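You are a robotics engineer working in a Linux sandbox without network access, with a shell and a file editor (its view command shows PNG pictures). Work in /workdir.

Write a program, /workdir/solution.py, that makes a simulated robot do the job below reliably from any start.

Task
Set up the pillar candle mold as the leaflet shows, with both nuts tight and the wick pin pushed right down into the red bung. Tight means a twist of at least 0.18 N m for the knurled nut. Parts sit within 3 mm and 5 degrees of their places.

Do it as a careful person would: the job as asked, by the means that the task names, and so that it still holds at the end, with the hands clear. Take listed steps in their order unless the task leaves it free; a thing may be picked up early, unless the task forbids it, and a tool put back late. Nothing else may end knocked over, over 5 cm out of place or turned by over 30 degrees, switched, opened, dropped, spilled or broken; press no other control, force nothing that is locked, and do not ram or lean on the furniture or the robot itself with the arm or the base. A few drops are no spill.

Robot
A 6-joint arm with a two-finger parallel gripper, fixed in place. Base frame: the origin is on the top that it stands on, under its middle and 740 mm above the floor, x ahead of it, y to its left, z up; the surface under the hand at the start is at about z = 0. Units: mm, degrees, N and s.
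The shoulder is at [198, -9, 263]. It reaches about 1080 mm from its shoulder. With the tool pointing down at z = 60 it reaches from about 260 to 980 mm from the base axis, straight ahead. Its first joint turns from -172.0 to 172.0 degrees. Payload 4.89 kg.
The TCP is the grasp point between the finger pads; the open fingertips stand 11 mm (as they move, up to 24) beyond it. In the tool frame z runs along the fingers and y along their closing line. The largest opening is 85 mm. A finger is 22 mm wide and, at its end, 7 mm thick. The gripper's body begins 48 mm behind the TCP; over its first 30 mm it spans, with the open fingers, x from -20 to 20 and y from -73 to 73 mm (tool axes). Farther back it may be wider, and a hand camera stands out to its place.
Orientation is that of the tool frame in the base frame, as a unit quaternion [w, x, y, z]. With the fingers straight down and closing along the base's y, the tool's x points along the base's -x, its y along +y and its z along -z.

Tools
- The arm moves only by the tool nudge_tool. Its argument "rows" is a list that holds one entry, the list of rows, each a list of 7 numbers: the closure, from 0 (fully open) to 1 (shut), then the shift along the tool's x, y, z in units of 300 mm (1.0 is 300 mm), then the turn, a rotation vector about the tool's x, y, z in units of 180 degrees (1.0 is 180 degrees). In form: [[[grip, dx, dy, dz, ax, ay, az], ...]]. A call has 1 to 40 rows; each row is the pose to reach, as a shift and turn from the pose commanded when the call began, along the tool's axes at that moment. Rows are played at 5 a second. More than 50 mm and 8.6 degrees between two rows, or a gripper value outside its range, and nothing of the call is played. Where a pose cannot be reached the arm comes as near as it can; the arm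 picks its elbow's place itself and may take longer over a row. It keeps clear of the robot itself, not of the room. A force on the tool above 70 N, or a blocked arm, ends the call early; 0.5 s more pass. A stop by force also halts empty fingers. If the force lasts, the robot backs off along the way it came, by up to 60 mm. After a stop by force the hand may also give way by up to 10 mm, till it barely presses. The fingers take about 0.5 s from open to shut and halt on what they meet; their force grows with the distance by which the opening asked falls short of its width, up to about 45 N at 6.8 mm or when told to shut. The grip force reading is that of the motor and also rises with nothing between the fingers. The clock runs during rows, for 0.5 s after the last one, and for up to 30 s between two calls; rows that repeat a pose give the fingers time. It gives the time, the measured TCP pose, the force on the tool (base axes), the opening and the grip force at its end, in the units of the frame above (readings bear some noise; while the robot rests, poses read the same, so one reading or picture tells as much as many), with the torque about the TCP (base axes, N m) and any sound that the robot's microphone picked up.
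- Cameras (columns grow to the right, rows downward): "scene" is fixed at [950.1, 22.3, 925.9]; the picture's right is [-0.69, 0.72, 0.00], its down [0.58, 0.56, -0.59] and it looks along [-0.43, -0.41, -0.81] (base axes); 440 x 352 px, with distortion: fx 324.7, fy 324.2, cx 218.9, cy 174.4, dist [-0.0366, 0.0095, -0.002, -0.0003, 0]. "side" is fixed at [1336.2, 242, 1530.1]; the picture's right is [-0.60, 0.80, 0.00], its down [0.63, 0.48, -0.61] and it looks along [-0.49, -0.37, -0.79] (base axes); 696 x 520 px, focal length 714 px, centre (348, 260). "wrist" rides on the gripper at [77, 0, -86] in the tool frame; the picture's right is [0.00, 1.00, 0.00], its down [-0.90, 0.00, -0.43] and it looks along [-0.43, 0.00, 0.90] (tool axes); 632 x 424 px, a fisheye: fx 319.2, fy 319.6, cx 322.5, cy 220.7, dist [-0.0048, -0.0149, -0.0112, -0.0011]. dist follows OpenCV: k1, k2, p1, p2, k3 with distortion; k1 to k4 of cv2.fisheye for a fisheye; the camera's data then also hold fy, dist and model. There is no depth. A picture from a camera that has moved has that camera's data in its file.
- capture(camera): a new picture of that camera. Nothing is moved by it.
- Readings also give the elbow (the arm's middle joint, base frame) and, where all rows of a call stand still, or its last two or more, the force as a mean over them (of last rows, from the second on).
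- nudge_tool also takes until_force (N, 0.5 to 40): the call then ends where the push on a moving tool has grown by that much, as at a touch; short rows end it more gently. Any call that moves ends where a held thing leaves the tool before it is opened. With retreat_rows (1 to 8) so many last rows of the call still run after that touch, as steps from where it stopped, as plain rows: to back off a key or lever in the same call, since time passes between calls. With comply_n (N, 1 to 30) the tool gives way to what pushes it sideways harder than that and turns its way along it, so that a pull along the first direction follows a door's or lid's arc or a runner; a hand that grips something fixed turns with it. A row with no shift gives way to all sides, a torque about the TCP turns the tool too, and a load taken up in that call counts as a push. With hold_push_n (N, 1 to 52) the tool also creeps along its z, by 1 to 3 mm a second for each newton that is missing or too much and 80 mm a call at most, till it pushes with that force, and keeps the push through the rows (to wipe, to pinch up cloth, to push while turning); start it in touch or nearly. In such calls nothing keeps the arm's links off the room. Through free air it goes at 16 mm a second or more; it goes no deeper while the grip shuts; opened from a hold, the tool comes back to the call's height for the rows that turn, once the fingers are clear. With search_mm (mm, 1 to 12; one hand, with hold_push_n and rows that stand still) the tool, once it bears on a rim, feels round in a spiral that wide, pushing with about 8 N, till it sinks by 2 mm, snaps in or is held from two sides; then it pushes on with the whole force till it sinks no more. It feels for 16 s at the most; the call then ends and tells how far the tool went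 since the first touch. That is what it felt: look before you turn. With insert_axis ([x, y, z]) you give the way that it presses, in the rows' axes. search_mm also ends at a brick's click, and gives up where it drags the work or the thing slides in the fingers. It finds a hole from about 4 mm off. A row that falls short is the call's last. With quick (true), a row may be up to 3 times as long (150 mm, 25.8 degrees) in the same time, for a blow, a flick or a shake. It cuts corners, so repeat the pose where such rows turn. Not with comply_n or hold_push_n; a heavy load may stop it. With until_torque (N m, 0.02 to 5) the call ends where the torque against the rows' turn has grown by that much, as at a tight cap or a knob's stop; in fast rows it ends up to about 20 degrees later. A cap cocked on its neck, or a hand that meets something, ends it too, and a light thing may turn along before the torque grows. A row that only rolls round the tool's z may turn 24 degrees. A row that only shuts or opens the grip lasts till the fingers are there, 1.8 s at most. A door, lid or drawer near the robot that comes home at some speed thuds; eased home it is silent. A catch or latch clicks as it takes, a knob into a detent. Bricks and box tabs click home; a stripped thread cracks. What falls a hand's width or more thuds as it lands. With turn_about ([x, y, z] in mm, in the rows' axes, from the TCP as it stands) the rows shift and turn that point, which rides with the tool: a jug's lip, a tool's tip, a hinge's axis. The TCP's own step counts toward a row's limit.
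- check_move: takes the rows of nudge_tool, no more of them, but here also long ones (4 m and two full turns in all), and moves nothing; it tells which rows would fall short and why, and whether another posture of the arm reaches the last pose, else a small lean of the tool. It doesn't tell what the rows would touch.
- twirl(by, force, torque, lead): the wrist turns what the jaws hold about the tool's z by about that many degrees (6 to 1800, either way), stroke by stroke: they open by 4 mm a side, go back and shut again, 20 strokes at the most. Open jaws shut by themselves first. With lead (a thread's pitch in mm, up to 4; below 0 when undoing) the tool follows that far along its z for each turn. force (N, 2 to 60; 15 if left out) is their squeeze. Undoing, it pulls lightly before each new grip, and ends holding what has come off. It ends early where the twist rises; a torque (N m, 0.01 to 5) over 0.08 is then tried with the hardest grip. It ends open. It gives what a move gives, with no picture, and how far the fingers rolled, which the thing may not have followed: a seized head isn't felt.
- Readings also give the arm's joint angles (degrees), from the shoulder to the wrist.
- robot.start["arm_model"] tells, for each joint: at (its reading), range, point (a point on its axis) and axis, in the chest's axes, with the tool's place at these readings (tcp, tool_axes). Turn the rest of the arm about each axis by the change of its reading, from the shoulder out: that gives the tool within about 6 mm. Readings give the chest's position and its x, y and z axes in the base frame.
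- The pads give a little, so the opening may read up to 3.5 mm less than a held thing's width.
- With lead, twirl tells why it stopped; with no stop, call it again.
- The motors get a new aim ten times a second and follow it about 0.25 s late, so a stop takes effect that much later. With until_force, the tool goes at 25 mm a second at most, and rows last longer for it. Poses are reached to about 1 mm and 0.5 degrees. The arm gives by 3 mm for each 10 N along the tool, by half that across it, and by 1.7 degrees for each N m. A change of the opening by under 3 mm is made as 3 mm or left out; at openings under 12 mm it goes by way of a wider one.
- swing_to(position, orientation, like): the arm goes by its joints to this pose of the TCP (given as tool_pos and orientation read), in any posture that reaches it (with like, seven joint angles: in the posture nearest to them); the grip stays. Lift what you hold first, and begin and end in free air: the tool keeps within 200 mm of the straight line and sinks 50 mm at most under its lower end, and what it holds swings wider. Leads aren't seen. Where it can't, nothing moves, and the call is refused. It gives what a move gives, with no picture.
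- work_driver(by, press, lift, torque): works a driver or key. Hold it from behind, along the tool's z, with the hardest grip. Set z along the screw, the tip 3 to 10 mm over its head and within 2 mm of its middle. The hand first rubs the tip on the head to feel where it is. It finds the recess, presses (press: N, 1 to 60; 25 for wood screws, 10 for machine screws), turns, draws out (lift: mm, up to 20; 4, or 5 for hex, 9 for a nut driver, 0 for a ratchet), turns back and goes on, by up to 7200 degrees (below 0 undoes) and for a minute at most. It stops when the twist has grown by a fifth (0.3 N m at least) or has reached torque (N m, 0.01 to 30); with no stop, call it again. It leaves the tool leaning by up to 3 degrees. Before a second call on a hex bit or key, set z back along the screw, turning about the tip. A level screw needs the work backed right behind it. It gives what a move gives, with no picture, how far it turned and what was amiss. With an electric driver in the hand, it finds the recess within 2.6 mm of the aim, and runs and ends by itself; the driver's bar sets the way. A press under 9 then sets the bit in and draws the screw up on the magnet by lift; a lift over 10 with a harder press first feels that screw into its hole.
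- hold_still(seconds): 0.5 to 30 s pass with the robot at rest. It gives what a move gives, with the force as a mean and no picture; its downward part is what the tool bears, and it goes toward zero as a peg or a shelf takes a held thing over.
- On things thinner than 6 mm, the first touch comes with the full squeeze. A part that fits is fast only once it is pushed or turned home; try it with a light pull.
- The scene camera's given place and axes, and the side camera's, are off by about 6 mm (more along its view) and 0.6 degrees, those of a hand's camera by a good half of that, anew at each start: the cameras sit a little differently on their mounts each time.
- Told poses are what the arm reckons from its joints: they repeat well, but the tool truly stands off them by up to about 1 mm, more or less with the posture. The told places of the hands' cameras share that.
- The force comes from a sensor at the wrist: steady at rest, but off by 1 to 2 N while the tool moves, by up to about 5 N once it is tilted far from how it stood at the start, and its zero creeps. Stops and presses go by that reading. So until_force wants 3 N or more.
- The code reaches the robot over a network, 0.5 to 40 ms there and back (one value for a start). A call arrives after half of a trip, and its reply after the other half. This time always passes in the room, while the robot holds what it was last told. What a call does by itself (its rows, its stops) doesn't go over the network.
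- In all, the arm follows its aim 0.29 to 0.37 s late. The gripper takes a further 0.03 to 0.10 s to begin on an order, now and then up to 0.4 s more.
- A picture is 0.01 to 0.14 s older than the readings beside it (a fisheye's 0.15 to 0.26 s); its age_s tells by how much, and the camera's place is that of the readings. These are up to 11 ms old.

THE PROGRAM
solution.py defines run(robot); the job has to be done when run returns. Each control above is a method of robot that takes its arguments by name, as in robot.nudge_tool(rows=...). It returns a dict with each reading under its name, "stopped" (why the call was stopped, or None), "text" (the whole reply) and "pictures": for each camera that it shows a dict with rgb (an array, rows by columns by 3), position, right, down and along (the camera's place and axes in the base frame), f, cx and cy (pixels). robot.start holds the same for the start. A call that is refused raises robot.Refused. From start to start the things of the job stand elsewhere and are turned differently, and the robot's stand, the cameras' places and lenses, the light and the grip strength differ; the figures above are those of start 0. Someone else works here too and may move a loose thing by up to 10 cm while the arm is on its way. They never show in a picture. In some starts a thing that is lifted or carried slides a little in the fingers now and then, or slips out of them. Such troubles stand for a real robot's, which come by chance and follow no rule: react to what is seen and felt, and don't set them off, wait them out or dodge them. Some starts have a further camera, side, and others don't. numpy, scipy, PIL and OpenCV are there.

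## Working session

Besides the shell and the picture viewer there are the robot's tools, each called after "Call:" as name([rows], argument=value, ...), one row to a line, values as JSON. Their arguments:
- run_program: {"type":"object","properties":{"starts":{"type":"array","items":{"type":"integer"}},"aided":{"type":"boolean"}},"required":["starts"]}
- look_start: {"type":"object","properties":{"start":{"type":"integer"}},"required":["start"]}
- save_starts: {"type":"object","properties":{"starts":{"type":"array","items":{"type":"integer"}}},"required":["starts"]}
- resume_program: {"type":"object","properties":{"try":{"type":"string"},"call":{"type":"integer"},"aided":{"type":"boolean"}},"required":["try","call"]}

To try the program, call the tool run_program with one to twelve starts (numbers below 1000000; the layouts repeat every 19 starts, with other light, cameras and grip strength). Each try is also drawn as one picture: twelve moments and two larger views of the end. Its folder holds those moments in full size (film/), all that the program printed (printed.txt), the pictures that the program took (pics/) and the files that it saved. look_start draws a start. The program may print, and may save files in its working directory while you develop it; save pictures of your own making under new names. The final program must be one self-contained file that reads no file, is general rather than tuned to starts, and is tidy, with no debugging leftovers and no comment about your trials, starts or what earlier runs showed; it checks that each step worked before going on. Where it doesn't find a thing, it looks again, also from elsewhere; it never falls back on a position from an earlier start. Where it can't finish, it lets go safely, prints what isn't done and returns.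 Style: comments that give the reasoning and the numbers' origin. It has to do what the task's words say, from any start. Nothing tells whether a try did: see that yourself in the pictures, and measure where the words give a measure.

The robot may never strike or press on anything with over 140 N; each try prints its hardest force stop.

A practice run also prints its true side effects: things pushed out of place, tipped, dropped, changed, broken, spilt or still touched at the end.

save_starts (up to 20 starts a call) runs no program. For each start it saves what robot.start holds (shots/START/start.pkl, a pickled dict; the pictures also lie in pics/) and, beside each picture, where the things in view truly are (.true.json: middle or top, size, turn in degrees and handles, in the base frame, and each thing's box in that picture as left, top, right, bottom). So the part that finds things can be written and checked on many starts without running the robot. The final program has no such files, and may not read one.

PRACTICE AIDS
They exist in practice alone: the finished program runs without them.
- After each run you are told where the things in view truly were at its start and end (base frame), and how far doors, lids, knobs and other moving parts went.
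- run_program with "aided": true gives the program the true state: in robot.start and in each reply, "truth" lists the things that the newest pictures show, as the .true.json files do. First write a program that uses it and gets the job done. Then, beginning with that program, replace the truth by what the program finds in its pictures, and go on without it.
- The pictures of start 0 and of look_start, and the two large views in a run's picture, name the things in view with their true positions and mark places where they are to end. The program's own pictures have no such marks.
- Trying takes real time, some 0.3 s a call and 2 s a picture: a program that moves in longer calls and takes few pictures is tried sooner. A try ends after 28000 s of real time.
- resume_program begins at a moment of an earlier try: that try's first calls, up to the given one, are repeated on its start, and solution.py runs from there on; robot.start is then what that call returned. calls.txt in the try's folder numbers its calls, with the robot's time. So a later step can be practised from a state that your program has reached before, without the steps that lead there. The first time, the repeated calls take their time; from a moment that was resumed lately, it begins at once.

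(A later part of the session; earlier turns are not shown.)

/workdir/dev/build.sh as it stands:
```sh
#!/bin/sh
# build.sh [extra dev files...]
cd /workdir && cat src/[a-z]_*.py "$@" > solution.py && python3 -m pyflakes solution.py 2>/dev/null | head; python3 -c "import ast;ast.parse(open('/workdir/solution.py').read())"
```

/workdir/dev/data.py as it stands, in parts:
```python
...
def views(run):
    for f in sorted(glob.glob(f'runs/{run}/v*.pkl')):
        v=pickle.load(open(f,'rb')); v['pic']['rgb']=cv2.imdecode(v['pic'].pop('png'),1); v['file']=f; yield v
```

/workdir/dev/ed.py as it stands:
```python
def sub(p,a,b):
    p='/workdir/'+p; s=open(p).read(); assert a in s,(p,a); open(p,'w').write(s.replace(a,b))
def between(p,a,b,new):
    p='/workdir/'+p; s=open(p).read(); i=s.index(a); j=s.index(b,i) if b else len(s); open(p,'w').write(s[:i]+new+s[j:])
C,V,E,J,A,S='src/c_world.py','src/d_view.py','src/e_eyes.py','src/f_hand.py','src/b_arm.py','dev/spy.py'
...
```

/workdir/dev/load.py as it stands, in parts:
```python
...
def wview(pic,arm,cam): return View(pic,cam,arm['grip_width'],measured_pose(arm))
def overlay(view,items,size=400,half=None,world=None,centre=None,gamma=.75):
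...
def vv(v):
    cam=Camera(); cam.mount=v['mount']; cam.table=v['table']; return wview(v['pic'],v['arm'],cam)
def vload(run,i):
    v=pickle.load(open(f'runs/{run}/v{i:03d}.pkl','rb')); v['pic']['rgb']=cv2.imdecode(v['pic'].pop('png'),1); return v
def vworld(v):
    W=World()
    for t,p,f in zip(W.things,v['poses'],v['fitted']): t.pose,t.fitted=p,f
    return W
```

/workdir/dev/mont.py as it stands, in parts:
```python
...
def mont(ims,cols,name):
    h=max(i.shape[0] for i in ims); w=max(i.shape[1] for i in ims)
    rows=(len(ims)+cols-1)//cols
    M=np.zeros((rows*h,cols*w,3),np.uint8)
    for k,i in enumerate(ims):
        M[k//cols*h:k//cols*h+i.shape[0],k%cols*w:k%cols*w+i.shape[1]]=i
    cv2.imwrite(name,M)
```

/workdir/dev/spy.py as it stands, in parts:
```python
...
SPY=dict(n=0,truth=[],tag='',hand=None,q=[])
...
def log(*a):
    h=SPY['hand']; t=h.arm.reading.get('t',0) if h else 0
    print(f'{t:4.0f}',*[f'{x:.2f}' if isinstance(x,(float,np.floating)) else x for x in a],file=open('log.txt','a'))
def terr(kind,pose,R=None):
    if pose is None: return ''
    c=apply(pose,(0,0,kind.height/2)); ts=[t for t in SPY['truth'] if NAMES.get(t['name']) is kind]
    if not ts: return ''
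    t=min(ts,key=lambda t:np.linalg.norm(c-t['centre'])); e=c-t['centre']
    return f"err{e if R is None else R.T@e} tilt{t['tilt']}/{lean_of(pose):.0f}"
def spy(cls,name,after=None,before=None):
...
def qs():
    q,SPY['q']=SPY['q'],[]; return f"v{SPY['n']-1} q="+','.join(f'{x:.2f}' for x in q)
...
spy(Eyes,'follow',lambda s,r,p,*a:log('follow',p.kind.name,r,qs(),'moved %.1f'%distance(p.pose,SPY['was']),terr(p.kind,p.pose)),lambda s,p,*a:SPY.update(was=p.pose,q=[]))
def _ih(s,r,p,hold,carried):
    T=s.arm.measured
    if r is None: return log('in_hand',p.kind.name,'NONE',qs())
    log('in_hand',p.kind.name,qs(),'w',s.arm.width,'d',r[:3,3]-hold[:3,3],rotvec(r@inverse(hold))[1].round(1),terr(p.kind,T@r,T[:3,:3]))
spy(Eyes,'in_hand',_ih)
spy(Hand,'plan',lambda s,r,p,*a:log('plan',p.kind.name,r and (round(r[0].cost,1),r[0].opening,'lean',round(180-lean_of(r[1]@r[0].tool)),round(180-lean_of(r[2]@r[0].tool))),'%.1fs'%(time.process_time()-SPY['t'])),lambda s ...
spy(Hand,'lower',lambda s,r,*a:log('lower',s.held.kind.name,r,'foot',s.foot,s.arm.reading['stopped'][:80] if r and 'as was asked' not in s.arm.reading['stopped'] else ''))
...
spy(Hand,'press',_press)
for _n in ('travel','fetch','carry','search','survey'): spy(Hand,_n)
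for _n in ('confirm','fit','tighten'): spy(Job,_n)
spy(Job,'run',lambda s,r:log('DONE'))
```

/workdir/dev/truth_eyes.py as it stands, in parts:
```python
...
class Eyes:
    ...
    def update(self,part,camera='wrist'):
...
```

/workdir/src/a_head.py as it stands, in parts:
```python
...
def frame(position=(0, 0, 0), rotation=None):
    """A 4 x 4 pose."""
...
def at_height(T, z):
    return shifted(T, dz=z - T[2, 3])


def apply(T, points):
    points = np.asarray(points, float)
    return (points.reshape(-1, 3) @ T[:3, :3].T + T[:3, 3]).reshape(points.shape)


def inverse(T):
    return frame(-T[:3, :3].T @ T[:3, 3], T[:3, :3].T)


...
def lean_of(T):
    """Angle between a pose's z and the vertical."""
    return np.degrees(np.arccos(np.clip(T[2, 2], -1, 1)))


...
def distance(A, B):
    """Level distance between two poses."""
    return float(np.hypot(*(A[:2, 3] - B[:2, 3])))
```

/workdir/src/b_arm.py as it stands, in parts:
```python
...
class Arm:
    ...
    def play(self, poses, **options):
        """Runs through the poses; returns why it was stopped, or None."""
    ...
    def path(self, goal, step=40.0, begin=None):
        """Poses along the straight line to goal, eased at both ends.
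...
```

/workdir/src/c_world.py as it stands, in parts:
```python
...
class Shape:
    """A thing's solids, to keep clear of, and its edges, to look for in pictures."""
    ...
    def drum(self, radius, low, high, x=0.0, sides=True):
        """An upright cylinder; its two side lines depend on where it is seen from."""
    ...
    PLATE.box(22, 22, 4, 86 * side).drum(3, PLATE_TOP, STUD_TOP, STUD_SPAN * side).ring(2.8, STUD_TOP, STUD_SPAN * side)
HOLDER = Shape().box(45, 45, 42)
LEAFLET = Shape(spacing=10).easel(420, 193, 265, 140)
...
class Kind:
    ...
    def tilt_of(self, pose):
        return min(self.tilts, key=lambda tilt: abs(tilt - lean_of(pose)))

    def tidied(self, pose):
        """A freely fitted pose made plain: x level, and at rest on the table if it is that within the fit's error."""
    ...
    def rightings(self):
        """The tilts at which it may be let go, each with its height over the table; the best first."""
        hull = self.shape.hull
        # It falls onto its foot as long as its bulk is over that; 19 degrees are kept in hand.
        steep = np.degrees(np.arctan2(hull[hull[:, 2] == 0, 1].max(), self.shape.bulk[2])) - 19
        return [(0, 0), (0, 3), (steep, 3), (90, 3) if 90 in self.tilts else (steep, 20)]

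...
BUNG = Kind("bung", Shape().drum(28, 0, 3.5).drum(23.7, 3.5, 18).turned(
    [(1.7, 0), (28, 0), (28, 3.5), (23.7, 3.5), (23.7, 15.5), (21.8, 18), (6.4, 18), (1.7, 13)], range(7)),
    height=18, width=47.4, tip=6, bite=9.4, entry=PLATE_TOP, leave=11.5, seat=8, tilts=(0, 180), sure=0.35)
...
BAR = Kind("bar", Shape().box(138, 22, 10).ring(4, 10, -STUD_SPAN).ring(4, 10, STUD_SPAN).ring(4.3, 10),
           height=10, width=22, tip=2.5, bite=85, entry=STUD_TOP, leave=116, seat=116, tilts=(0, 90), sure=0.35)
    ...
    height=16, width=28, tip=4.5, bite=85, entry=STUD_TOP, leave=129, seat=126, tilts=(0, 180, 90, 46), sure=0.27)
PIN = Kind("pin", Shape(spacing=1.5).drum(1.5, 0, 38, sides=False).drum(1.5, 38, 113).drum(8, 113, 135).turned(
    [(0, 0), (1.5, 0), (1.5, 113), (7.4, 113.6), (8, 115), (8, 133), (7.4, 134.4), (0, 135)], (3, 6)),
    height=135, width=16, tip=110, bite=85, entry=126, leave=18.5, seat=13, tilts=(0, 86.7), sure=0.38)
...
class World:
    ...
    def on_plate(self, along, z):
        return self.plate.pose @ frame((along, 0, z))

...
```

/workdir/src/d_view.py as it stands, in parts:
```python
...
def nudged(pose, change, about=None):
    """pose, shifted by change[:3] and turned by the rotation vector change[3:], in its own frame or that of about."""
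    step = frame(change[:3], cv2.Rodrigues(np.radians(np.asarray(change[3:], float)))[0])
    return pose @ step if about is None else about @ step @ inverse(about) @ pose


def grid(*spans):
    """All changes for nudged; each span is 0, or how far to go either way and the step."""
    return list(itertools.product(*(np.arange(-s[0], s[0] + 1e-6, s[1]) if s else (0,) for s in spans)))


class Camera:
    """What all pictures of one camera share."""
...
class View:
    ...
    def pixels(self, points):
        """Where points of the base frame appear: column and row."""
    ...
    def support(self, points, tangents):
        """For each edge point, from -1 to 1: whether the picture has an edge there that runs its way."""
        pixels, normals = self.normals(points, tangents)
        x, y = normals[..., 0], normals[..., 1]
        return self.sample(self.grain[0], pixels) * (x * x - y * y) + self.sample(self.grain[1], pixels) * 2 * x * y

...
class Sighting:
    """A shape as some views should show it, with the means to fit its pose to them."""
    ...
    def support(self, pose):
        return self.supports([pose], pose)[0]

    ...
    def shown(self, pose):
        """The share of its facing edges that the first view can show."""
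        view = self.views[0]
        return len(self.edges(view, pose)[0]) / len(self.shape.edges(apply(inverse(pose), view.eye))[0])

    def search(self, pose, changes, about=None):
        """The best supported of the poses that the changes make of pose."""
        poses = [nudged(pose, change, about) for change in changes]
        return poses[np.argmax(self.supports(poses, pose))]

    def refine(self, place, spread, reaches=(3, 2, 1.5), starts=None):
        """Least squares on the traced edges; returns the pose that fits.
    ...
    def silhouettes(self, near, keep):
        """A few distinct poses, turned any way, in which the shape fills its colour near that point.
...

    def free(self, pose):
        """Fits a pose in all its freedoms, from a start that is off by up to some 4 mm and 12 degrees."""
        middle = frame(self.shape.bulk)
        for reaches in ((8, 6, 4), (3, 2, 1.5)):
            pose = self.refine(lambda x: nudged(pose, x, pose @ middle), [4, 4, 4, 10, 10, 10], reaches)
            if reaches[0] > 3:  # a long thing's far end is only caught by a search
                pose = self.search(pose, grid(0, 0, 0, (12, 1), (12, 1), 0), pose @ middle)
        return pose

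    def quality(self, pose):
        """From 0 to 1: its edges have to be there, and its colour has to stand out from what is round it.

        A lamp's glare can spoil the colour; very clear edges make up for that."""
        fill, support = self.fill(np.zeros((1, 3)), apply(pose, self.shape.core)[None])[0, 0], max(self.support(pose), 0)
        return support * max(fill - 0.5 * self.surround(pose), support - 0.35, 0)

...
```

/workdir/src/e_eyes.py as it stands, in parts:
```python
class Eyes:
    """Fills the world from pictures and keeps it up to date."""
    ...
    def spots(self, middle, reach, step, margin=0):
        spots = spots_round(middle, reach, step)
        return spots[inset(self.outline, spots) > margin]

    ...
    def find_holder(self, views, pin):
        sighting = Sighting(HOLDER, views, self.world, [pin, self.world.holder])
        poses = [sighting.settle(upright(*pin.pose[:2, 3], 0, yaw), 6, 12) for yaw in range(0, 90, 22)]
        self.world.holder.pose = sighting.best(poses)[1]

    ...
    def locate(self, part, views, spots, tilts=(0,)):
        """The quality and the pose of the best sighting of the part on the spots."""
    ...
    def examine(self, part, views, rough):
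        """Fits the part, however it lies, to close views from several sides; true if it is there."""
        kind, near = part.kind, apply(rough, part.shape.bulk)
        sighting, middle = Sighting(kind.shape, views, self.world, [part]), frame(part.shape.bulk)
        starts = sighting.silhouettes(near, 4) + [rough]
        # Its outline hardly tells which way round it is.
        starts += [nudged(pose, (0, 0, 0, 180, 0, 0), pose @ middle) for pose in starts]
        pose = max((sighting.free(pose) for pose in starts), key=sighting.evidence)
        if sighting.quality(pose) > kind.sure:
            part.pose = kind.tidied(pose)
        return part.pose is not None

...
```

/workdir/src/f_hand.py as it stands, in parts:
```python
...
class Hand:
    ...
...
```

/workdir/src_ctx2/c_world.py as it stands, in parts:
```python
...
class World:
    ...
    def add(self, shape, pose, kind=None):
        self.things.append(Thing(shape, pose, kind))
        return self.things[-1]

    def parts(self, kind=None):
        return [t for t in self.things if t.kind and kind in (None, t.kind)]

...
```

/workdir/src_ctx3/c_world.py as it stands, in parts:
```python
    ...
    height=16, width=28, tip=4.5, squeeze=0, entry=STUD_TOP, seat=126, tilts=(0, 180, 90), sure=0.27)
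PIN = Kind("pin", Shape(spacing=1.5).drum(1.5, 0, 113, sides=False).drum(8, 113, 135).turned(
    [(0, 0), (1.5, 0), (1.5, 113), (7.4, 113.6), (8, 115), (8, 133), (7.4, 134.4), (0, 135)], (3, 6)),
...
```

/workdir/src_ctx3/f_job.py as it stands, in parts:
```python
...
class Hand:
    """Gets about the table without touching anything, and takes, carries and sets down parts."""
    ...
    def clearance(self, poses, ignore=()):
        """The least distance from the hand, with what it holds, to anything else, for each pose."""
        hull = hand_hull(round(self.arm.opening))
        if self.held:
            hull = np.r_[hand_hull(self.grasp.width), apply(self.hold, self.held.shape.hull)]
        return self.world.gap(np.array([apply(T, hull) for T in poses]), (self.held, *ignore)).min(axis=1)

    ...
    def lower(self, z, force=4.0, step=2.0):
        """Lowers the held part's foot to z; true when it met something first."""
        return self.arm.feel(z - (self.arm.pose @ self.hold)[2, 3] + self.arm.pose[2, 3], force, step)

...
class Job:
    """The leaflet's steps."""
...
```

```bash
        if part.kind is BUNG:  # the rubber is squashed to the opening
            tool = tool @ np.diag([1, min(1, (self.arm.width + 0.5) / width), 1, 1])

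        def fit(start, along=0, down=0, swing=0):
            return sighting.fit(start, (along, 0 if swing else (1.5, 0.5), down, 0, swing, 0), pads, (2, 1.5))

        options = [(0, fit(tool @ hold, along=(1, 0.5) if carried else (6, 0.75)))]
        if carried:
            # Flat pads leave it free to sink between them and to swing about their closing line.
            # One picture tells depth poorly, so the more freedom a fit has, the better it has to be.
            sinks = np.arange(3, part.kind.height - part.kind.tip + 3, 6)
            options += [(0.06, fit(shifted(tool @ hold, dz=-sink), down=(3, 0.5))) for sink in sinks]
            options += [(0.18, fit(options[0][1], (5, 1), (12, 1), (24, 4)))]
        support, pose = max(((sighting.support(pose) - doubt, pose) for doubt, pose in options), key=lambda pair: pair[0])
        return np.linalg.inv(tool) @ pose if support > 0.2 else None


''')
E
cat > src/f_job.py <<'E'
# ---------------------------------------------------------------- the hand

@dataclass
class Grasp:
    """A way to hold a part."""
    tool: np.ndarray  # the tool's pose in the part's frame
    width: float      # of the part between the pads
    opening: float    # of the fingers on their way down to it
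    cost: float


class Slipped(Trouble):
    """The part is not where it was meant to be; it has to be found and taken anew."""


def fitting_grasps(kind):
    """Holds that keep the fingers above what the part goes into. The tool leans where reach or room is short."""
    offsets = (0, -15, 15, -30, 30) if kind is BAR else (0,)
    for pitch, offset, spare in itertools.product((0, -8, 8, -16, 16, -25, 25), offsets, (14, 8)):
        # A leaning pad's lower corner dips by 11 mm * sin(pitch).
        tips = (offset, 0, kind.tip + 11 * abs(np.sin(np.radians(pitch))))
        tool = hanging(tips, 0, pitch) @ frame((0, 0, -fingertip(kind.width)))
        yield Grasp(tool, kind.width, kind.width + spare, abs(pitch) / 2 + abs(offset) / 5 + (14 - spare) / 2)


def turning_grasps(kind):
    """Holds across the part's widest band from all round the closing line, for a part that has fallen over."""
    hull = kind.shape.hull
    width, waist = np.ptp(hull[:, 1]), hull[hull[:, 1] == hull[:, 1].max(), 2].mean()
    # Where the band lies close over the table, only a corner of the pads gets to it.
    for pitch, (reach, aside) in itertools.product(range(-175, 180, 10), ((14, 0), (7, 0), (3, 0), (2, -6), (2, 6))):
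        tool = hanging((0, 0, waist), 0, pitch) @ frame((aside, 0, reach - fingertip(width)))
        if kind.shape.gap(apply(tool, hand_hull(width + 8))).min() > 2:
            yield Grasp(tool, width, width + 12, (14 - reach) / 4 + abs(aside) / 2)


def plumb(T):
    """T itself, or with the fingers straight down if they lean far."""
    return T if lean_of(T) > 150 else hanging(T[:3, 3], yaw_of(T))


class Hand:
    """Gets about the table without touching anything, and takes, carries and sets down parts."""

    def __init__(self, robot):
        self.arm = Arm(robot)
        self.world = World()
        self.eyes = Eyes(robot, self.arm, self.world)
        self.kinematics = self.arm.kinematics
        self.held = None   # the part between the fingers
        self.hold = None   # its pose in the tool frame
        self.grasp = None

    # -------- moving about

    def clearance(self, poses, ignore=()):
        """The least distance from the hand, with what it holds, to anything else, for each pose."""
        hull = hand_hull(self.grasp.width if self.held else round(self.arm.opening))
        points = np.array([apply(T, hull) for T in poses])
        if self.held:  # it may sink in the fingers on the way
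            load = np.array([apply(T @ self.hold, self.held.shape.hull) for T in poses])
            points = np.concatenate([points, load, load - 0.6 * (self.held.kind.height - self.held.kind.tip) * UP], axis=1)
        return self.world.gap(points, (self.held, *ignore)).min(axis=1)

    def within_reach(self, T):
        """T, or the nearest pose toward the middle of the arm's range that it reaches."""
        outward = T[:2, 3] - self.kinematics.foot
        step = 10 * outward / np.linalg.norm(outward) * (-1 if np.linalg.norm(outward) > 550 else 1)
        return next((shifted(T, *(k * step)) for k in range(40) if self.kinematics.reaches(shifted(T, *(k * step)))), T)

    def route(self, corners, step):
        poses = [corners[0]]
        for corner in corners[1:]:
            if not np.allclose(corner, poses[-1], atol=0.02):
                poses += self.arm.path(corner, step, poses[-1])
        return poses

    def travel(self, goal, rest=2):
        """Goes up, across and down to goal, no higher than it takes to clear everything by 20 mm.

        A hand that leans far is set straight for the way across, which keeps the wrist off the table."""
        arm = self.arm
        arm.settle()
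        low = max(arm.pose[2, 3], goal[2, 3])
        for z in np.arange(low, max(low + 1, 420), 15):
            begin, end = at_height(arm.pose, z), at_height(goal, z)
            corners = [begin, plumb(begin), plumb(end), end]
            gaps = self.clearance(self.route(corners, 12))
            if gaps.min() >= (20 if z > low else min(20, gaps[0] - 1, gaps[-1] - 1)):
                break
        poses = self.route([arm.pose, *map(self.within_reach, corners), goal], 40)[1:]
        stopped = self.play(poses + [goal] * max(rest, not poses))
        if stopped or distance(arm.pose, goal) > 3:
            raise Trouble(f"the arm did not get to {np.round(goal[:3, 3])}: {stopped}")

    def play(self, poses):
        stopped = self.arm.play(poses)
        if stopped and self.held:
            raise Slipped(f"the {self.held.kind.name} was lost or caught on the way")
        return stopped

    def rise(self, by):
        self.play(self.arm.path(shifted(self.arm.pose, dz=by)))
        self.arm.settle()

    def ease(self):
        """Takes the load off after a push."""
        self.arm.move(at_height(self.arm.pose, self.arm.measured[2, 3]))

    def view_from(self, point, z, spin=0.0, pitch=8.0):
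        """A picture from z over point, or as near as is safe; spin is the hand's turn from facing the base."""
        yaw = self.kinematics.bearing(frame(point[:2])) + 180 + spin
        for lift in range(0, 260, 20):
            goal = self.within_reach(hanging((*point[:2], z + lift), yaw, pitch))
            if self.clearance([goal])[0] > 15:
                break
        self.travel(goal)
        return self.eyes.look()

    def straight_over(self, part, point):
        """The tool's pose at point, fingers down, turned just enough to have room beside the part."""
        spins = sorted(range(-180, 180, 15), key=abs)
        tools = [hanging(point, yaw_of(self.arm.pose) + spin) for spin in spins]
        room = np.minimum(self.clearance(tools, [thing for thing in self.world.parts if thing is part or thing.kind is BAR]), 9)
        for k in np.argsort(-room.round(), kind="stable"):
            if self.kinematics.reaches(tools[k]):
                return tools[k]
        raise Trouble(f"the {part.kind.name} is out of reach")

    # -------- looking

    def survey(self):
        """Finds the leaflet and the plate, learns where the camera truly sits, then finds the parts."""
        world, eyes = self.world, self.eyes
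        views = []
        for point in [eyes.middle, *eyes.spots(eyes.middle, 290, 200, 200)]:
            # 340 mm is well above the leaflet, wherever it stands.
            views.append(self.view_from(point, 340))
            eyes.learn_table(views)
            if world.leaflet.pose is None:
                eyes.find_leaflet(views[-2:])
            eyes.find_plate(views[-1])
            if world.leaflet.pose is not None and world.plate.pose is not None:
                break
        else:
            raise Trouble("the base plate and the leaflet were not both found")
        # The plate is the same at both ends; its y is taken to point toward the leaflet.
        if apply(inverse(world.plate.pose), world.leaflet.pose[:3, 3])[1] < 0:
            world.plate.pose = world.plate.pose @ turn("z", 180)
        views = [self.view_from(point, 330) for point in self.lookouts()[:2]]
        eyes.learn_table(views)
        eyes.find_leaflet(views)
        # Turning the hand over the plate sets the camera's error apart from the plate's.
        views += [self.view_from(world.plate.pose[:3, 3], 190, spin, 0) for spin in (-140, -50, 40, 130)]
        if not eyes.calibrate(views):
            raise Trouble("the pictures of the base plate do not agree")
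        # The plainest parts first: once known, they cannot be mistaken for the others.
        order = sorted(world.parts, key=lambda part: -part.kind.sure)
        for part in order:
            if eyes.find(part, views) and part.kind is PIN:
                eyes.find_holder(views, part)
        for part in order:
            if part.pose is None:
                self.search(part)

    def lookouts(self):
        """Places from which the table round the plate can be seen, the best first."""
        places = [(-200, -30), (200, -30), (0, -200), (0, 0), (-400, 0), (400, 0), (-300, -250), (300, -250), (0, 100)]
        return [apply(self.world.plate.pose, (*place, 0)) for place in places]

    def search(self, part):
        """Looks for a part whose place is not known, first where it was last, and has a close look at how it lies."""
        last, part.pose = part.pose, None
        spots = self.eyes.hideouts()
        for point in ([] if last is None else [last[:3, 3]]) + self.lookouts():
            views = [self.view_from(point, 260, spin) for spin in (-70, 70)]
            quality, rough = self.eyes.locate(part, views, spots, part.kind.tilts)
            if quality > part.kind.sure / 4:  # one that leans on something fits no resting pose well
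                near = apply(rough, part.shape.bulk)
                if self.eyes.examine(part, [self.view_from(near, near[2] + 100, spin, 0) for spin in (110, 0, -110)], rough):
                    return
                spots = spots[np.linalg.norm(spots - rough[:3, 3], axis=1) > 25]
        raise Trouble(f"the {part.kind.name} was not found")

    # -------- planning

    def rate(self, part, grasp, poses, opening):
        """The poses of the part that leave room for the hand, with their costs, the cheapest first."""
        # The fingers have to close on the level, and to point below it.
        poses = [pose for pose in poses if abs(pose[2] @ grasp.tool[:, 1]) < 0.1 and pose[2] @ grasp.tool[:, 2] < -0.08]
        if not poses:
            return []
        tools = [pose @ grasp.tool for pose in poses]
        hull = hand_hull(opening)
        points = np.array([apply(tool, hull) for tool in tools])
        gaps = self.world.gap(points, [part])
        # The fingertips come close to what the part rests on; that is meant.
        tips = hull[:, 2] > fingertip(opening) - 12
        gaps = np.where(tips & (gaps > 0), np.maximum(gaps, 12 * (points[..., 2] > PLATE_TOP)), gaps).min(axis=1)
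        lowest = (points[..., 2] - 5 * ~tips).min(axis=1)
        rated = []
        for pose, tool, gap, low in zip(poses, tools, gaps, lowest):
            if gap > 1.5 and low > 0.8:
                top = apply(pose, (0, 0, part.kind.height))
                sight = top + np.linspace(0.1, 1, 16)[:, None] * (apply(tool, self.eyes.lens) + 45 * UP - top)
                # The camera toward the base leaves the last joint free to turn both ways.
                spin = abs(wrap(yaw_of(tool) - self.kinematics.bearing(tool) - 180))
                cost = 100 / min(gap, 25) + 2 * (self.world.gap(sight, [part]).min() < 8) + spin / 90
                rated.append((cost + ((180 - lean_of(tool)) / 30) ** 2, pose))
        return sorted(rated, key=lambda pair: pair[0])

    def plan(self, part, grasps, goals):
        """The roomiest grasp that the arm reaches both where the part is and at one of the goals.

        Returns it with the pose of the part, among those that look alike, and the goal; or None."""
        least, best = np.inf, None
        for grasp in sorted(grasps, key=lambda grasp: grasp.cost):
            cost, ends = grasp.cost, []
            for poses, opening in ((part.kind.alike(part.pose), grasp.opening), (goals, grasp.width + 8)):
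                # Either end costs 4 even with all the room it wants.
                rated = self.rate(part, grasp, poses, opening) if cost + 8 - 4 * len(ends) < least else []
                more, pose = next((pair for pair in rated if self.reachable(pair[1] @ grasp.tool)), (np.inf, None))
                cost, ends = cost + more, ends + [pose]
            if cost < least:
                least, best = cost, (grasp, *ends)
        return best

    def reachable(self, T):
        """Whether the arm gets to T from above, with its links, 60 mm thick round their middle, clear of everything."""
        if not (self.kinematics.reaches(T) and self.kinematics.reaches(shifted(T, dz=90))):
            return False
        links = self.kinematics.forearm(T)
        return min(self.world.gap(links).min(), links[:, 2].min()) > 70

    def free_places(self, part, tilt=0, height=0):
        """Poses for the part on the nearest bare spots of the table, turned every way."""
        spots = self.eyes.spots(self.world.plate.pose[:3, 3], 300, 60, 80)
        out = np.linalg.norm(spots[:, :2] - self.kinematics.foot, axis=1)
        # The arm is at ease some 550 mm out, and a leaning hand wants 100 mm of room all round.
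        crowding = np.maximum(100 - self.world.gap(spots + 10 * UP, [part]), 0)
        cost = np.linalg.norm(spots - part.pose[:3, 3], axis=1) + 2 * np.maximum(abs(out - 550) - 120, 0) + 20 * crowding
        return [upright(*spot[:2], height, yaw) @ part.kind.rest(tilt) @ turn("z", spin)
                for spot in spots[np.argsort(cost)[:3]] for yaw in range(0, 360, 30) for spin in (90, 270)]

    # -------- taking, carrying and setting down

    def fetch(self, part, grasp, planned):
        """Takes the part and lifts it; false if it was not taken, so that the grasp has to be planned anew."""
        arm, eyes = self.arm, self.eyes
        part.pose, arm.opening = planned, grasp.opening
        # A look from high up guards the way down, a look from close by aims the hand.
        top = apply(planned, part.shape.hull)[:, 2].max()
        close = top + 22 - apply(planned @ grasp.tool, hand_hull(grasp.opening))[:, 2].min()
        for rise in (110, close):
            self.travel(self.within_reach(shifted(part.pose @ grasp.tool, dz=rise)))
            view = eyes.look()
            if not eyes.follow(part, view):
                raise Slipped(f"the {part.kind.name} is not where it was")
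            eyes.watch(view, part)
            pick = part.pose @ grasp.tool
            if distance(part.pose, planned) > 8 or self.clearance([pick], [part])[0] < 1:
                return False
        arm.move(at_height(pick, arm.pose[2, 3]))
        # The fingertips may just touch what the part lies on.
        if not arm.feel(pick[2, 3], 5, 5) or arm.measured[2, 3] < pick[2, 3] + 2:
            arm.grip(grasp.width - part.kind.bite)
            self.held, self.grasp, self.hold = part, grasp, inverse(arm.pose) @ part.pose
            if self.check_hold(carried=False):
                self.rise(45)
                return True
            self.held = None
            arm.grip(grasp.opening)
        self.rise(pick[2, 3] + close - arm.pose[2, 3])
        raise Slipped(f"the {part.kind.name} could not be taken")

    @property
    def gripping(self):
        """The pads give up to 3.5 mm, the bung's rubber some more."""
        return self.grasp.width - (8.5 if self.held.kind is BUNG else 5) < self.arm.width < self.grasp.width + 2

    def check_hold(self, carried=True):
        """Measures how the part sits in the fingers; false if it is not there."""
        hold = self.eyes.in_hand(self.held, self.hold, self.grasp.width, carried) if self.gripping else None
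        if hold is not None:
            self.hold = hold
        return hold is not None

    def carry(self, pose):
        """Brings the held part to pose, allowing for how it sits in the fingers when it gets there."""
        self.travel(pose @ inverse(self.hold))
        if not self.check_hold():
            raise Slipped(f"the {self.held.kind.name} slipped")
        self.play(self.arm.path(pose @ inverse(self.hold)) + [pose @ inverse(self.hold)])

    @property
    def foot(self):
        """Height of the held part's foot."""
        return (self.arm.measured @ self.hold)[2, 3]

    def lower(self, z, force=4.0, step=2.0):
        """Lowers the held part's foot to z; true when it met something first."""
        return self.arm.feel(z - (self.arm.pose @ self.hold)[2, 3] + self.arm.pose[2, 3], force, step)

    def release(self):
        """Lets go, and rises till the hand is over the part."""
        arm, part = self.arm, self.held
        part.pose, self.held = arm.measured @ self.hold, None
        arm.grip(self.grasp.width + 8)
        self.rise(max(apply(part.pose, part.shape.hull)[:, 2].max() + 15 - apply(arm.pose, hand_hull(arm.opening))[:, 2].min(), 5))

    def set_down(self, pose):
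        """Sets the held part down at about that pose, by feel."""
        tool = pose @ inverse(self.hold)
        self.travel(shifted(tool, dz=70), 0)
        self.arm.feel(tool[2, 3] - 3, 3.5, 4)
        self.release()

    def let_go(self):
        """Empties the hand: a part that is still in it is set down on a free spot."""
        part = self.held
        part.pose = self.arm.measured @ self.hold
        if self.gripping:
            places = [pose for pose in self.free_places(part) if self.reachable(pose @ inverse(self.hold))]
            with contextlib.suppress(Slipped):
                for _, pose in self.rate(part, self.grasp, places, self.grasp.width + 8)[:1]:
                    self.set_down(pose)
        if self.held:
            self.release()

    def set_upright(self, part):
        """Stands a fallen part on a free spot, or turns it as far that way as one hold can."""
        grasps = list(turning_grasps(part.kind))
        for tilt, height in part.kind.rightings:
            plan = tilt < max(lean_of(part.pose) - 30, 1) and self.plan(part, grasps, self.free_places(part, tilt, height))
            if plan:
                grasp, planned, goal = plan
                if self.fetch(part, grasp, planned):
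                    self.set_down(goal)
                    self.search(part)
                return
        raise Trouble(f"there is no room to take the {part.kind.name}")

    def press(self, part, seat, opening, force):
        """Presses on the part with the fingertips; returns by how much it then stands higher than at seat."""
        arm = self.arm
        arm.opening = opening
        tool = self.straight_over(part, apply(seat, (0, 0, part.kind.height + fingertip(opening))))
        seated = tool[2, 3]
        self.travel(shifted(tool, dz=max(part.pose[2, 3] - seat[2, 3], 0) + 12), 3)
        if arm.feel(seated - 4, 4, 3) and force:
            arm.bear_down(force, seated - 5)
            self.ease()
            self.rise(7)
            arm.feel(seated - 4, 4, 2)
        over = arm.measured[2, 3] - seated
        self.rise(20)
        return over


E
cat > src/g_steps.py <<'E'
# ---------------------------------------------------------------- the job

FIRM = 51.0     # N; push fits take up to 45 N, and the arm stops itself at 70 N
TWIST = 0.3     # N m; well over the 0.18 N m that count as tight
STARTED = 132   # height of a nut's foot when its thread meets the stud's


class Job:
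    """The leaflet's steps."""

    def __init__(self, robot):
        self.hand = Hand(robot)
        self.arm, self.world = self.hand.arm, self.hand.world

    def run(self):
        self.hand.survey()
        bung, tube, collar, bar, first, second, pin = self.world.parts
        self.fit(bung, lambda: self.insert(8), lambda seat: self.hand.press(bung, seat, 0, FIRM))
        self.fit(tube, lambda: self.insert(12), lambda seat: self.push_tube(tube, seat))
        self.fit(collar, lambda: self.insert(6, 3), lambda seat: self.hand.press(collar, seat, 46, 12))
        self.fit(bar, lambda: self.insert(6, 4), lambda seat: self.hand.press(bar, seat, 0, 8))
        self.start_nut(first, -STUD_SPAN)
        # Tightening one nut alone would tip the bar, so the first stops 0.6 of its 6 turns short.
        self.screw(first, 1950)
        self.start_nut(second, STUD_SPAN)
        for nut in (second, first, second, first):
            self.tighten(nut)
        self.fit(pin, self.insert_pin, lambda seat: self.hand.press(pin, seat, 0, FIRM))
        self.hand.rise(60)

    def fit(self, part, insert, push, along=0.0, z=None):
        """Takes the part to its place on the plate and seats it there, starting over when it gets away.

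        insert puts the held part in; push drives it home and tells by how much it still stands high."""
        hand, kind = self.hand, part.kind
        seat = self.world.on_plate(along, z or kind.seat)
        for _ in range(12):
            try:
                entered = distance(part.pose, seat) < 3 and part.pose[2, 3] < kind.entry - 3 and lean_of(part.pose) < 5
                if not entered:
                    if not self.bring(part, seat):
                        continue
                    insert()
                    hand.release()
                over = push(seat)
                if abs(over) > 2:
                    raise Slipped(f"the {kind.name} stands {over:.0f} mm off its seat")
                part.pose, part.fitted = seat, True
                return
            except Slipped:
                if hand.held:
                    hand.let_go()
                hand.search(part)
        raise Trouble(f"the {kind.name} could not be fitted")

    def bring(self, part, seat):
        """Carries the part to just over its place; false if it had to be stood up or found anew first."""
        hand, kind = self.hand, part.kind
        fallen = lean_of(part.pose) > 8
        goals = (BAR if kind is BAR else NUT).alike(at_height(seat, kind.leave), 15)
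        # The pin cannot stand on the table, so it goes in with whatever hold it was picked up by.
        grasps = fitting_grasps(kind) if not fallen else turning_grasps(kind) if kind is PIN else []
        plan = hand.plan(part, grasps, goals)
        if plan is None:
            hand.set_upright(part)
            return False
        grasp, planned, goal = plan
        if not hand.fetch(part, grasp, planned):
            return False
        for z in sorted({max(kind.entry, STUD_TOP) + 15, kind.entry + 12}, reverse=True):
            hand.carry(at_height(goal, z))
        return True

    def insert(self, force, reach=0):
        """Lowers the held part in. One that stays on the rim is felt round by up to reach mm."""
        hand, kind = self.hand, self.hand.held.kind
        hand.lower(kind.leave - 1, force, 3)
        if reach and hand.foot > kind.entry - 3:
            self.arm.grope(reach)
            hand.lower(kind.leave - 1, force, 3)

    def insert_pin(self):
        """Pecks for the bar's hole, then for the bung's funnel; dragging the tip would swing the pin in the pads."""
        hand, arm = self.hand, self.arm
        # The hole's chamfer catches the tip from 3 mm off, the funnel from 5.
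        pecks = np.r_[circle(0, 0, 1), circle(1, 0, 6), circle(2, 0, 12)]
        aim = arm.pose @ hand.hold
        for peck in pecks:
            hand.play(arm.path(shifted(at_height(aim, PIN.entry + 5), *3.5 * peck) @ inverse(hand.hold)))
            if not hand.lower(PIN.entry - 15, 5, 3):
                break
            hand.rise(6)
        else:
            raise Slipped("the pin does not find the hole in the bar")
        # From here on it can only lean about that hole; 3 degrees move the tip by 5 mm.
        aim, hole = at_height(arm.pose @ hand.hold, BUNG.seat + BUNG.height + 5), self.world.on_plate(0, PIN.entry - 5)
        for peck in pecks[:7]:
            if peck.any():
                hand.play(arm.path(nudged(aim, (0, 0, 0, *3 * peck), hole) @ inverse(hand.hold)))
            hand.lower(PIN.leave - 1, 12, 4)
            if hand.foot < BUNG.seat + BUNG.height - 1.5:
                return
            hand.rise(6)
        hand.rise(PIN.entry)
        raise Slipped("the pin does not find the funnel in the bung")

    def push_tube(self, tube, seat):
        """Fingertips curl off the thin rim under a firm push, and the pads slide at some 25 N.

        So the tube is taken deep: 50 mm over the fingertips, the fingers' links bear on its rim."""
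        hand, arm = self.hand, self.arm
        arm.opening = TUBE.width + 8
        tool = hand.straight_over(tube, apply(seat, (0, 0, TUBE.height - 50 + fingertip(TUBE.width))))
        deep = shifted(tool, dz=tube.pose[2, 3] - TUBE.seat + 3)
        hand.travel(shifted(deep, dz=58), 0)
        arm.feel(deep[2, 3], 5, 5)
        arm.grip(0)
        arm.bear_down(FIRM, tool[2, 3] - 5)
        hand.ease()
        arm.grip(TUBE.width + 8)
        hand.rise(60)
        return hand.press(tube, seat, 42, 0)

    def start_nut(self, nut, along):
        self.fit(nut, lambda: self.insert(5, 4), lambda seat: self.hand.press(nut, seat, 0, 0), along, STARTED)

    def screw(self, nut, degrees):
        """Turns the nut down by that much at most; true if it stopped for being tight."""
        hand, arm = self.hand, self.arm
        arm.opening = NUT.width + 10
        yaw = hand.kinematics.bearing(nut.pose) + 180
        tool = hanging(apply(nut.pose, (0, 0, NUT.tip + fingertip(NUT.width))), yaw)
        hand.travel(shifted(tool, dz=25), 0)
        arm.feel(tool[2, 3], 5, 5)
        done, stopped = 0, None
        while degrees - done > 30 and not stopped:
            rolled, stopped = arm.twirl(min(degrees - done, 1800), TWIST, 1.0)  # the pitch is 1 mm
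            done += abs(rolled)
        nut.pose = at_height(nut.pose, max(NUT.seat, nut.pose[2, 3] - done / 360))
        hand.rise(30)
        return bool(stopped)

    def tighten(self, nut):
        if not self.screw(nut, 3600):
            raise Trouble("a nut does not get tight")


def run(robot):
    job = Job(robot)
    try:
        job.run()
    except Trouble as trouble:
        print("Not done:", trouble)
E
sed -i 's/^import itertools$/import contextlib\nimport itertools/' src/a_head.py; git --version 2>/dev/null; mv src/f_job.py src/f_hand.py; sed -i "s#'src/f_job.py'#'src/f_hand.py'#; \$a G='src/g_steps.py'" dev/ed.py; dev/build.sh; cat tmp/fo.py | head -40
```

```text
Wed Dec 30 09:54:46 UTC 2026
exec(open('dev/load.py').read())
R={}
for run in sorted(glob.glob('runs/019*')+glob.glob('runs/020*')):
    for v in views(run[5:]):
        if v['tag']=='fit/fetch':
            W=vworld(v); part=W.parts[v['part']]; k=part.kind; w=vv(v)
            ts=[t for t in v['truth'] if NAMES.get(t['name']) is k and t['centre'][2]<k.height/2+7 and t['tilt']<5]
            if not ts: continue
            t=min(ts,key=lambda t:np.linalg.norm(t['centre'][:2]-part.pose[:2,3])); S=Sighting(k.shape,[w],W,[part])
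            if np.linalg.norm(t['centre'][:2]-part.pose[:2,3])>8: continue
            p=S.settle(tpose(t),6,6*(k is BAR)); f=[S.settle(shifted(tpose(t),*d),6,6*(k is BAR)) for d in ((70,0),(0,-70),(-50,50))]
            alt=[S.support(S.settle(upright(*t['centre'][:2])@k.rest(180),6,0))] if 180 in k.tilts else [0]
            R.setdefault(k.name,[]).append((S.support(p),S.quality(p),max(S.support(x) for x in f),max(S.quality(x) for x in f),S.support(p)-alt[0],run[5:],v['file'][-7:-4]))
for k,r in R.items():
    a=np.array([x[:5] for x in r]); print(k,len(r),'support',np.percentile(a[:,0],[0,10,50]),'q',np.percentile(a[:,1],[0,10,50]),'false support',np.percentile(a[:,2],[50,90,100]),'false q',a[:,3].max().round(2),'margin to flipped',a[:,4].min().round(2),[x[5:] for x in sorted(r,key=lambda x:x[1])[:2]])
```

```bash
cd /workdir; python3 - <<'E'
exec(open('dev/ed.py').read())
sub(J,"self.clearance(tools, [thing for thing in self.world.parts if thing is part or thing.kind is BAR])","self.clearance(tools, [part])")
sub(G,"hand.lower(kind.leave - 1, force, 3)","hand.lower(kind.leave - 1, force)")
sub(G,'''            if not hand.lower(PIN.entry - 15, 5, 3):
                break
''','''            hand.lower(PIN.entry - 10, 5)
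            if hand.foot < PIN.entry - 4:
                break
''')
sub(G,'''        aim, hole = at_height(arm.pose @ hand.hold, BUNG.seat + BUNG.height + 5), self.world.on_plate(0, PIN.entry - 5)
        for peck in pecks[:7]:
            if peck.any():
                hand.play(arm.path(nudged(aim, (0, 0, 0, *3 * peck), hole) @ inverse(hand.hold)))
            hand.lower(PIN.leave - 1, 12, 4)
''','''        aim, hole = arm.pose @ hand.hold, self.world.on_plate(0, PIN.entry - 5)
        for peck in pecks[:7]:
            hand.play(arm.path(nudged(at_height(aim, hand.foot), (0, 0, 0, *3 * peck), hole) @ inverse(hand.hold)))
            hand.lower(PIN.leave - 1, 15, 3)
''')
sub(C,'''        hull = self.shape.hull
        # It falls onto''','''        if self is PIN:
            return []
        hull = self.shape.hull
        # It falls onto''')
sub(J,'''        """Stands a fallen part on a free spot, or turns it as far that way as one hold can."""
        grasps = list(turning_grasps(part.kind))
        for tilt, height in part.kind.rightings:
            plan = tilt < max(lean_of(part.pose) - 30, 1) and self.plan(part, grasps, self.free_places(part, tilt, height))
''','''        """Stands a fallen part on a free spot, or turns it as far that way as one hold can, or just moves it there."""
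        grasps = list(turning_grasps(part.kind))
        better = [(tilt, height) for tilt, height in part.kind.rightings if tilt < max(lean_of(part.pose) - 30, 1)]
        for tilt, height in [*better, (part.kind.tilt_of(part.pose), 2)]:
            plan = self.plan(part, grasps, self.free_places(part, tilt, height))
''')
sub(S,"def _ih(s,r,p,hold,carried):","def _ih(s,r,p,hold,width,carried):")
sub(S,"spy(Hand,'plan'","""def _ex(s,r,p,views,rough):
    sg=Sighting(p.shape,views,s.world,[p])
    log('!examine',p.kind.name,r,qs(),'rough',apply(rough,p.shape.bulk),round(lean_of(rough)),*(('q',sg.quality(p.pose),sg.support(p.pose),terr(p.kind,p.pose)) if r else ()),'%.1fs'%(time.process_time()-SPY['t']))
spy(Eyes,'examine',_ex,lambda s,p,*a:SPY.update(t=time.process_time()))
spy(Hand,'search',None,lambda s,p:SPY.update(part=s.world.parts.index(p)))
spy(Hand,'set_down',lambda s,r,pose:log('!set_down',pose[:3,3],round(lean_of(pose))))
spy(Hand,'plan'""")
sub(S,"for _n in ('travel','fetch','carry','search','survey')","for _n in ('play','travel','fetch','carry','search','survey','set_upright','straight_over')")
sub(S,"for _n in ('confirm','fit','tighten')","for _n in ('fit','tighten','insert_pin')")
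E
cat > dev/sab.py <<'E'


# ======== development only: drops each part once on its way
SAB=dict(done=set(),armed=False,rng=None,k=None)
_travel=Hand.travel
def _sab_travel(self,goal,rest=2):
    part=self.held
    if part and id(part) not in SAB['done'] and part.kind.name in SAB_KINDS:
        SAB['done'].add(id(part)); SAB['armed']=True
    return _travel(self,goal,rest)
Hand.travel=_sab_travel
_init=Job.__init__
def _sab_init(self,robot):
    class R:
        def __getattr__(s,n): return getattr(robot,n)
        def nudge_tool(s,rows,**k):
            if not SAB['armed']: return robot.nudge_tool(rows=rows,**k)
            SAB['armed']=False; r=rows[0]; at=int(SAB['rng'].uniform(.15,SAB_END)*len(r)); r=[list(x) for x in r[:at+3]]
            for x in r[at:]: x[0]=max(0,1-(SPY['hand'].grasp.width+14)/85)
            if SAB['rng'].uniform()<SAB_TILT:   # a tilt before it falls makes for more kinds of landing
                for i,x in enumerate(r[max(at-2,0):]): x[5]+=min(i+1,3)*3/180
            try: o=dict(robot.nudge_tool(rows=[r],**k))
            except robot.Refused: o=dict(robot.nudge_tool(rows=[[[y[0]]+x[1:] for x,y in zip(rows[0],r)]],**k))
            o['stopped']='sabotage'; return o
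    SAB['rng']=np.random.default_rng(int(robot.start['pictures']['wrist']['rgb'].sum()))
    _init(self,R())
Job.__init__=_sab_init
SAB_KINDS=('bung','tube','collar','bar','nut','pin'); SAB_END=.7; SAB_TILT=.7
Job.screw=lambda s,n,d:True
E
python3 - <<'E'
import os; os.chdir('/workdir')
exec(open('dev/load.py').read())
# survey finds and follows on saved views with the changed shapes
R={}
for run in sorted(glob.glob('runs/020*')):
    vs=list(views(run[5:])); sv=[v for v in vs if 'survey' in v['tag']][-6:]; last=[v for v in vs if v['tag']=='fit/fetch'][0]
    cam=Camera(); cam.mount=last['mount']; cam.table=last['table']; ws=[wview(v['pic'],v['arm'],cam) for v in sv]
    e=Eyes.__new__(Eyes); W=e.world=vworld(last); e.outline=last['outline']; ref=[p.pose for p in W.parts]
    for p in W.parts: p.pose=None
    W.holder.pose=None; row=[]
    for p in sorted(W.parts,key=lambda p:-p.kind.sure):
        q,pose=e.locate(p,ws,e.spots(W.plate.pose[:3,3],700,5,10)); p.pose=pose
        if p.kind is PIN: e.find_holder(ws,p)
        row.append('%s %.2f %.1f'%(p.kind.name,q,min(distance(pose,r) for r,o in zip(ref,W.parts) if o.kind is p.kind)))
    print(run[5:],*row,sep=' | ')
E
python3 tmp/fo.py | cut -c1-200
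```

```text
020_start400 | pin 0.47 0.1 | bung 0.89 0.0 | bar 0.86 0.0 | collar 0.79 0.0 | nut 0.84 0.1 | nut 0.80 0.2 | tube 0.52 0.0
020_start401 | pin 0.43 0.2 | bung 0.87 0.0 | bar 0.86 0.0 | collar 0.76 0.0 | nut 0.84 0.0 | nut 0.52 0.0 | tube 0.48 0.0
020_start402 | pin 0.41 0.2 | bung 0.81 0.0 | bar 0.87 0.0 | collar 0.87 0.0 | nut 0.84 0.1 | nut 0.76 0.0 | tube 0.57 0.0
020_start403 | pin 0.26 0.3 | bung 0.83 0.0 | bar 0.48 0.0 | collar 0.80 0.0 | nut 0.80 0.0 | nut 0.67 0.1 | tube 0.50 0.0
020_start404 | pin 0.49 0.9 | bung 0.88 0.0 | bar 0.85 0.0 | collar 0.69 0.0 | nut 0.86 0.0 | nut 0.68 0.0 | tube 0.54 0.0
020_start405 | pin 0.49 0.4 | bung 0.82 0.0 | bar 0.86 0.0 | collar 0.86 0.0 | nut 0.71 0.1 | nut 0.61 0.0 | tube 0.48 0.0
020_start406 | pin 0.41 0.4 | bung 0.86 0.0 | bar 0.86 0.0 | collar 0.76 0.0 | nut 0.72 0.1 | nut 0.65 0.0 | tube 0.49 0.0
020_start407 | pin 0.35 0.2 | bung 0.84 0.0 | bar 0.82 0.0 | collar 0.66 0.7 | nut 0.70 0.1 | nut 0.69 0.0 | tube 0.42 0.0
020_start408 | pin 0.30 0.2 | bung 0.86 0.0 | bar 0.88 0.0 | collar 0.77 0.0 | nut 0.82 0.1 | nut 0.68 0.1 | tube 0.47 0.0
020_start409 | pin 0.51 0.3 | bung 0.86 0.0 | bar 0.84 0.0 | collar 0.81 0.0 | nut 0.83 0.0 | nut 0.75 0.1 | tube 0.44 0.0
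020_start410 | pin 0.45 0.2 | bung 0.63 0.0 | bar 0.83 0.0 | collar 0.75 0.0 | nut 0.80 0.1 | nut 0.71 0.0 | tube 0.48 0.0
020_start411 | pin 0.38 0.2 | bung 0.85 0.0 | bar 0.86 0.0 | collar 0.80 0.0 | nut 0.85 0.0 | nut 0.81 0.1 | tube 0.50 0.0
bung 35 support [0.88 0.89 0.93] q [0.71 0.72 0.74] false support [0.04 0.07 0.15] false q 0.0 margin to flipped 0.14 [('020_start406', '008'), ('020_start410', '012')]
tube 34 support [0.47 0.58 0.66] q [0.19 0.23 0.37] false support [0.08 0.13 0.21] false q 0.01 margin to flipped 0.47 [('020_start407', '013'), ('020_start409', '013')]
collar 30 support [0.91 0.94 0.96] q [0.55 0.61 0.7 ] false support [0.05 0.08 0.11] false q 0.0 margin to flipped 0.19 [('020_start409', '020'), ('020_start407', '023')]
bar 30 support [0.9  0.91 0.94] q [0.7  0.72 0.74] false support [0.35 0.38 0.45] false q 0.23 margin to flipped 0.9 [('020_start402', '026'), ('020_start411', '031')]
nut 66 support [0.86 0.89 0.93] q [0.49 0.57 0.73] false support [0.06 0.25 0.59] false q 0.14 margin to flipped 0.31 [('020_start407', '045'), ('020_start407', '041')]
pin 26 support [0.56 0.62 0.7 ] q [0.25 0.36 0.45] false support [0.07 0.2  0.49] false q 0.07 margin to flipped 0.56 [('020_start403', '043'), ('020_start411', '048')]
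```

```bash
cd /workdir; python3 - <<'E'
exec(open('dev/load.py').read())
ims=[]
for run,i in (('020_start403',43),('020_start411',48)):
    v=vload(run,i); W=vworld(v); ims.append(overlay(vv(v),[(PIN.shape,W.parts[6].pose)],300,world=None))
for run in ('020_start403','020_start408'):
    vs=list(views(run)); sv=[v for v in vs if 'survey' in v['tag']][-6:]; last=[v for v in vs if v['tag']=='fit/fetch'][0]
    cam=Camera(); cam.mount=last['mount']; cam.table=last['table']; W=vworld(last); n=0
    for v in sv:
        w=wview(v['pic'],v['arm'],cam)
        if Sighting(PIN.shape,[w]).shown(W.parts[6].pose)>.8 and n<3:
            n+=1; u=w.pixels(apply(W.parts[6].pose,PIN.shape.hull)); ims.append(overlay(w,[(HOLDER,W.holder.pose)],300,half=55,centre=(u.max(0)+u.min(0))/2))
mont(ims,4,'tmp/a.png')
E
```

```text
(no output)
```

View /workdir/tmp/a.png

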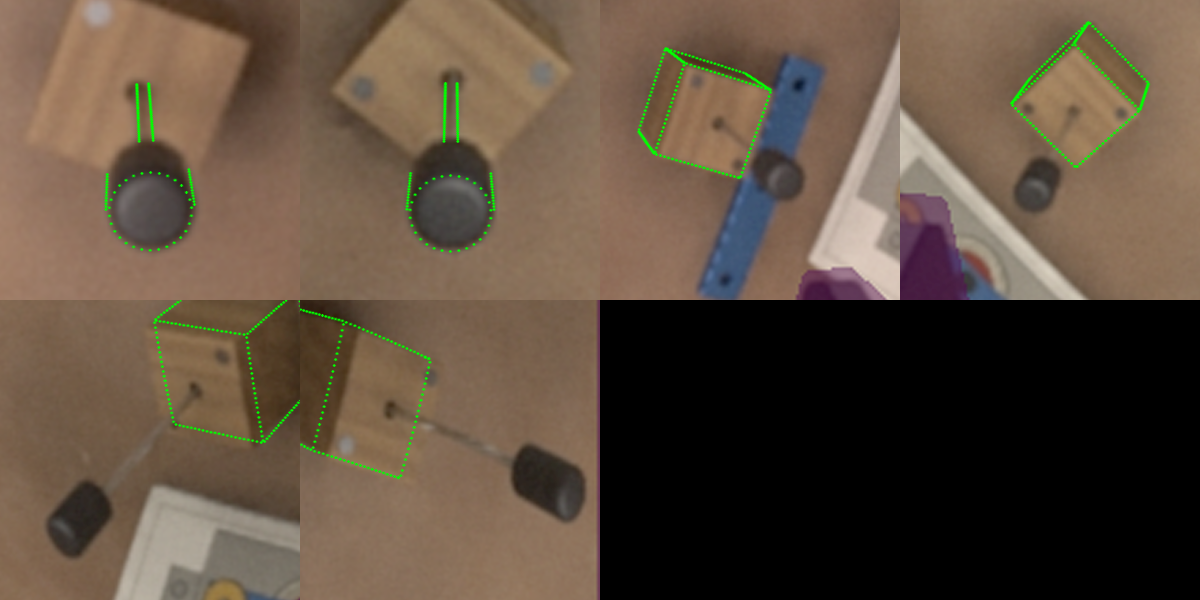

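```bash
cd /workdir; python3 - <<'E'
exec(open('dev/ed.py').read())
sub(C,".drum(1.5, 0, 38, sides=False).drum(1.5, 38, 113).drum(8",".drum(1.5, 0, 113, sides=False).drum(8")
sub(C,"HOLDER = Shape()","ROD = Shape().drum(1.5, 0, 110)  # of the pin; too faint in pictures to be part of its shape\nHOLDER = Shape()")
between(V,"    def free(self, pose):","    def quality(",'''    def free(self, pose):
        """Fits a pose in all its freedoms, from a start that is off by up to some 4 mm and 12 degrees."""
        about = pose @ frame(self.shape.bulk)
        return self.refine(lambda x: nudged(pose, x, about), [4, 4, 4, 10, 10, 10], (8, 6, 4, 3, 2, 1.5))

''')
between(E,"        starts = sighting.silhouettes","        return part.pose is not None",'''
        def both_ways(pose):
            return pose, nudged(pose, (0, 0, 0, 180, 0, 0), pose @ middle)

        # Its outline hardly tells which way round it is.
        poses = [sighting.free(start) for pose in sighting.silhouettes(near, 4) + [rough] for start in both_ways(pose)]
        pose = max(poses, key=sighting.evidence)
        if sighting.quality(pose) > kind.sure:
            if kind is PIN:  # its head is alike at both ends
                rod, sway = Sighting(ROD, views, self.world, [part]), (5, 0.5)
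                pose = max((rod.search(T, grid(0, 0, 0, sway, sway, 0), T @ middle) for T in both_ways(pose)), key=rod.support)
            part.pose = kind.tidied(pose)
''')
E
dev/build.sh dev/spy.py dev/sab.py
```

```text
(no output)
```

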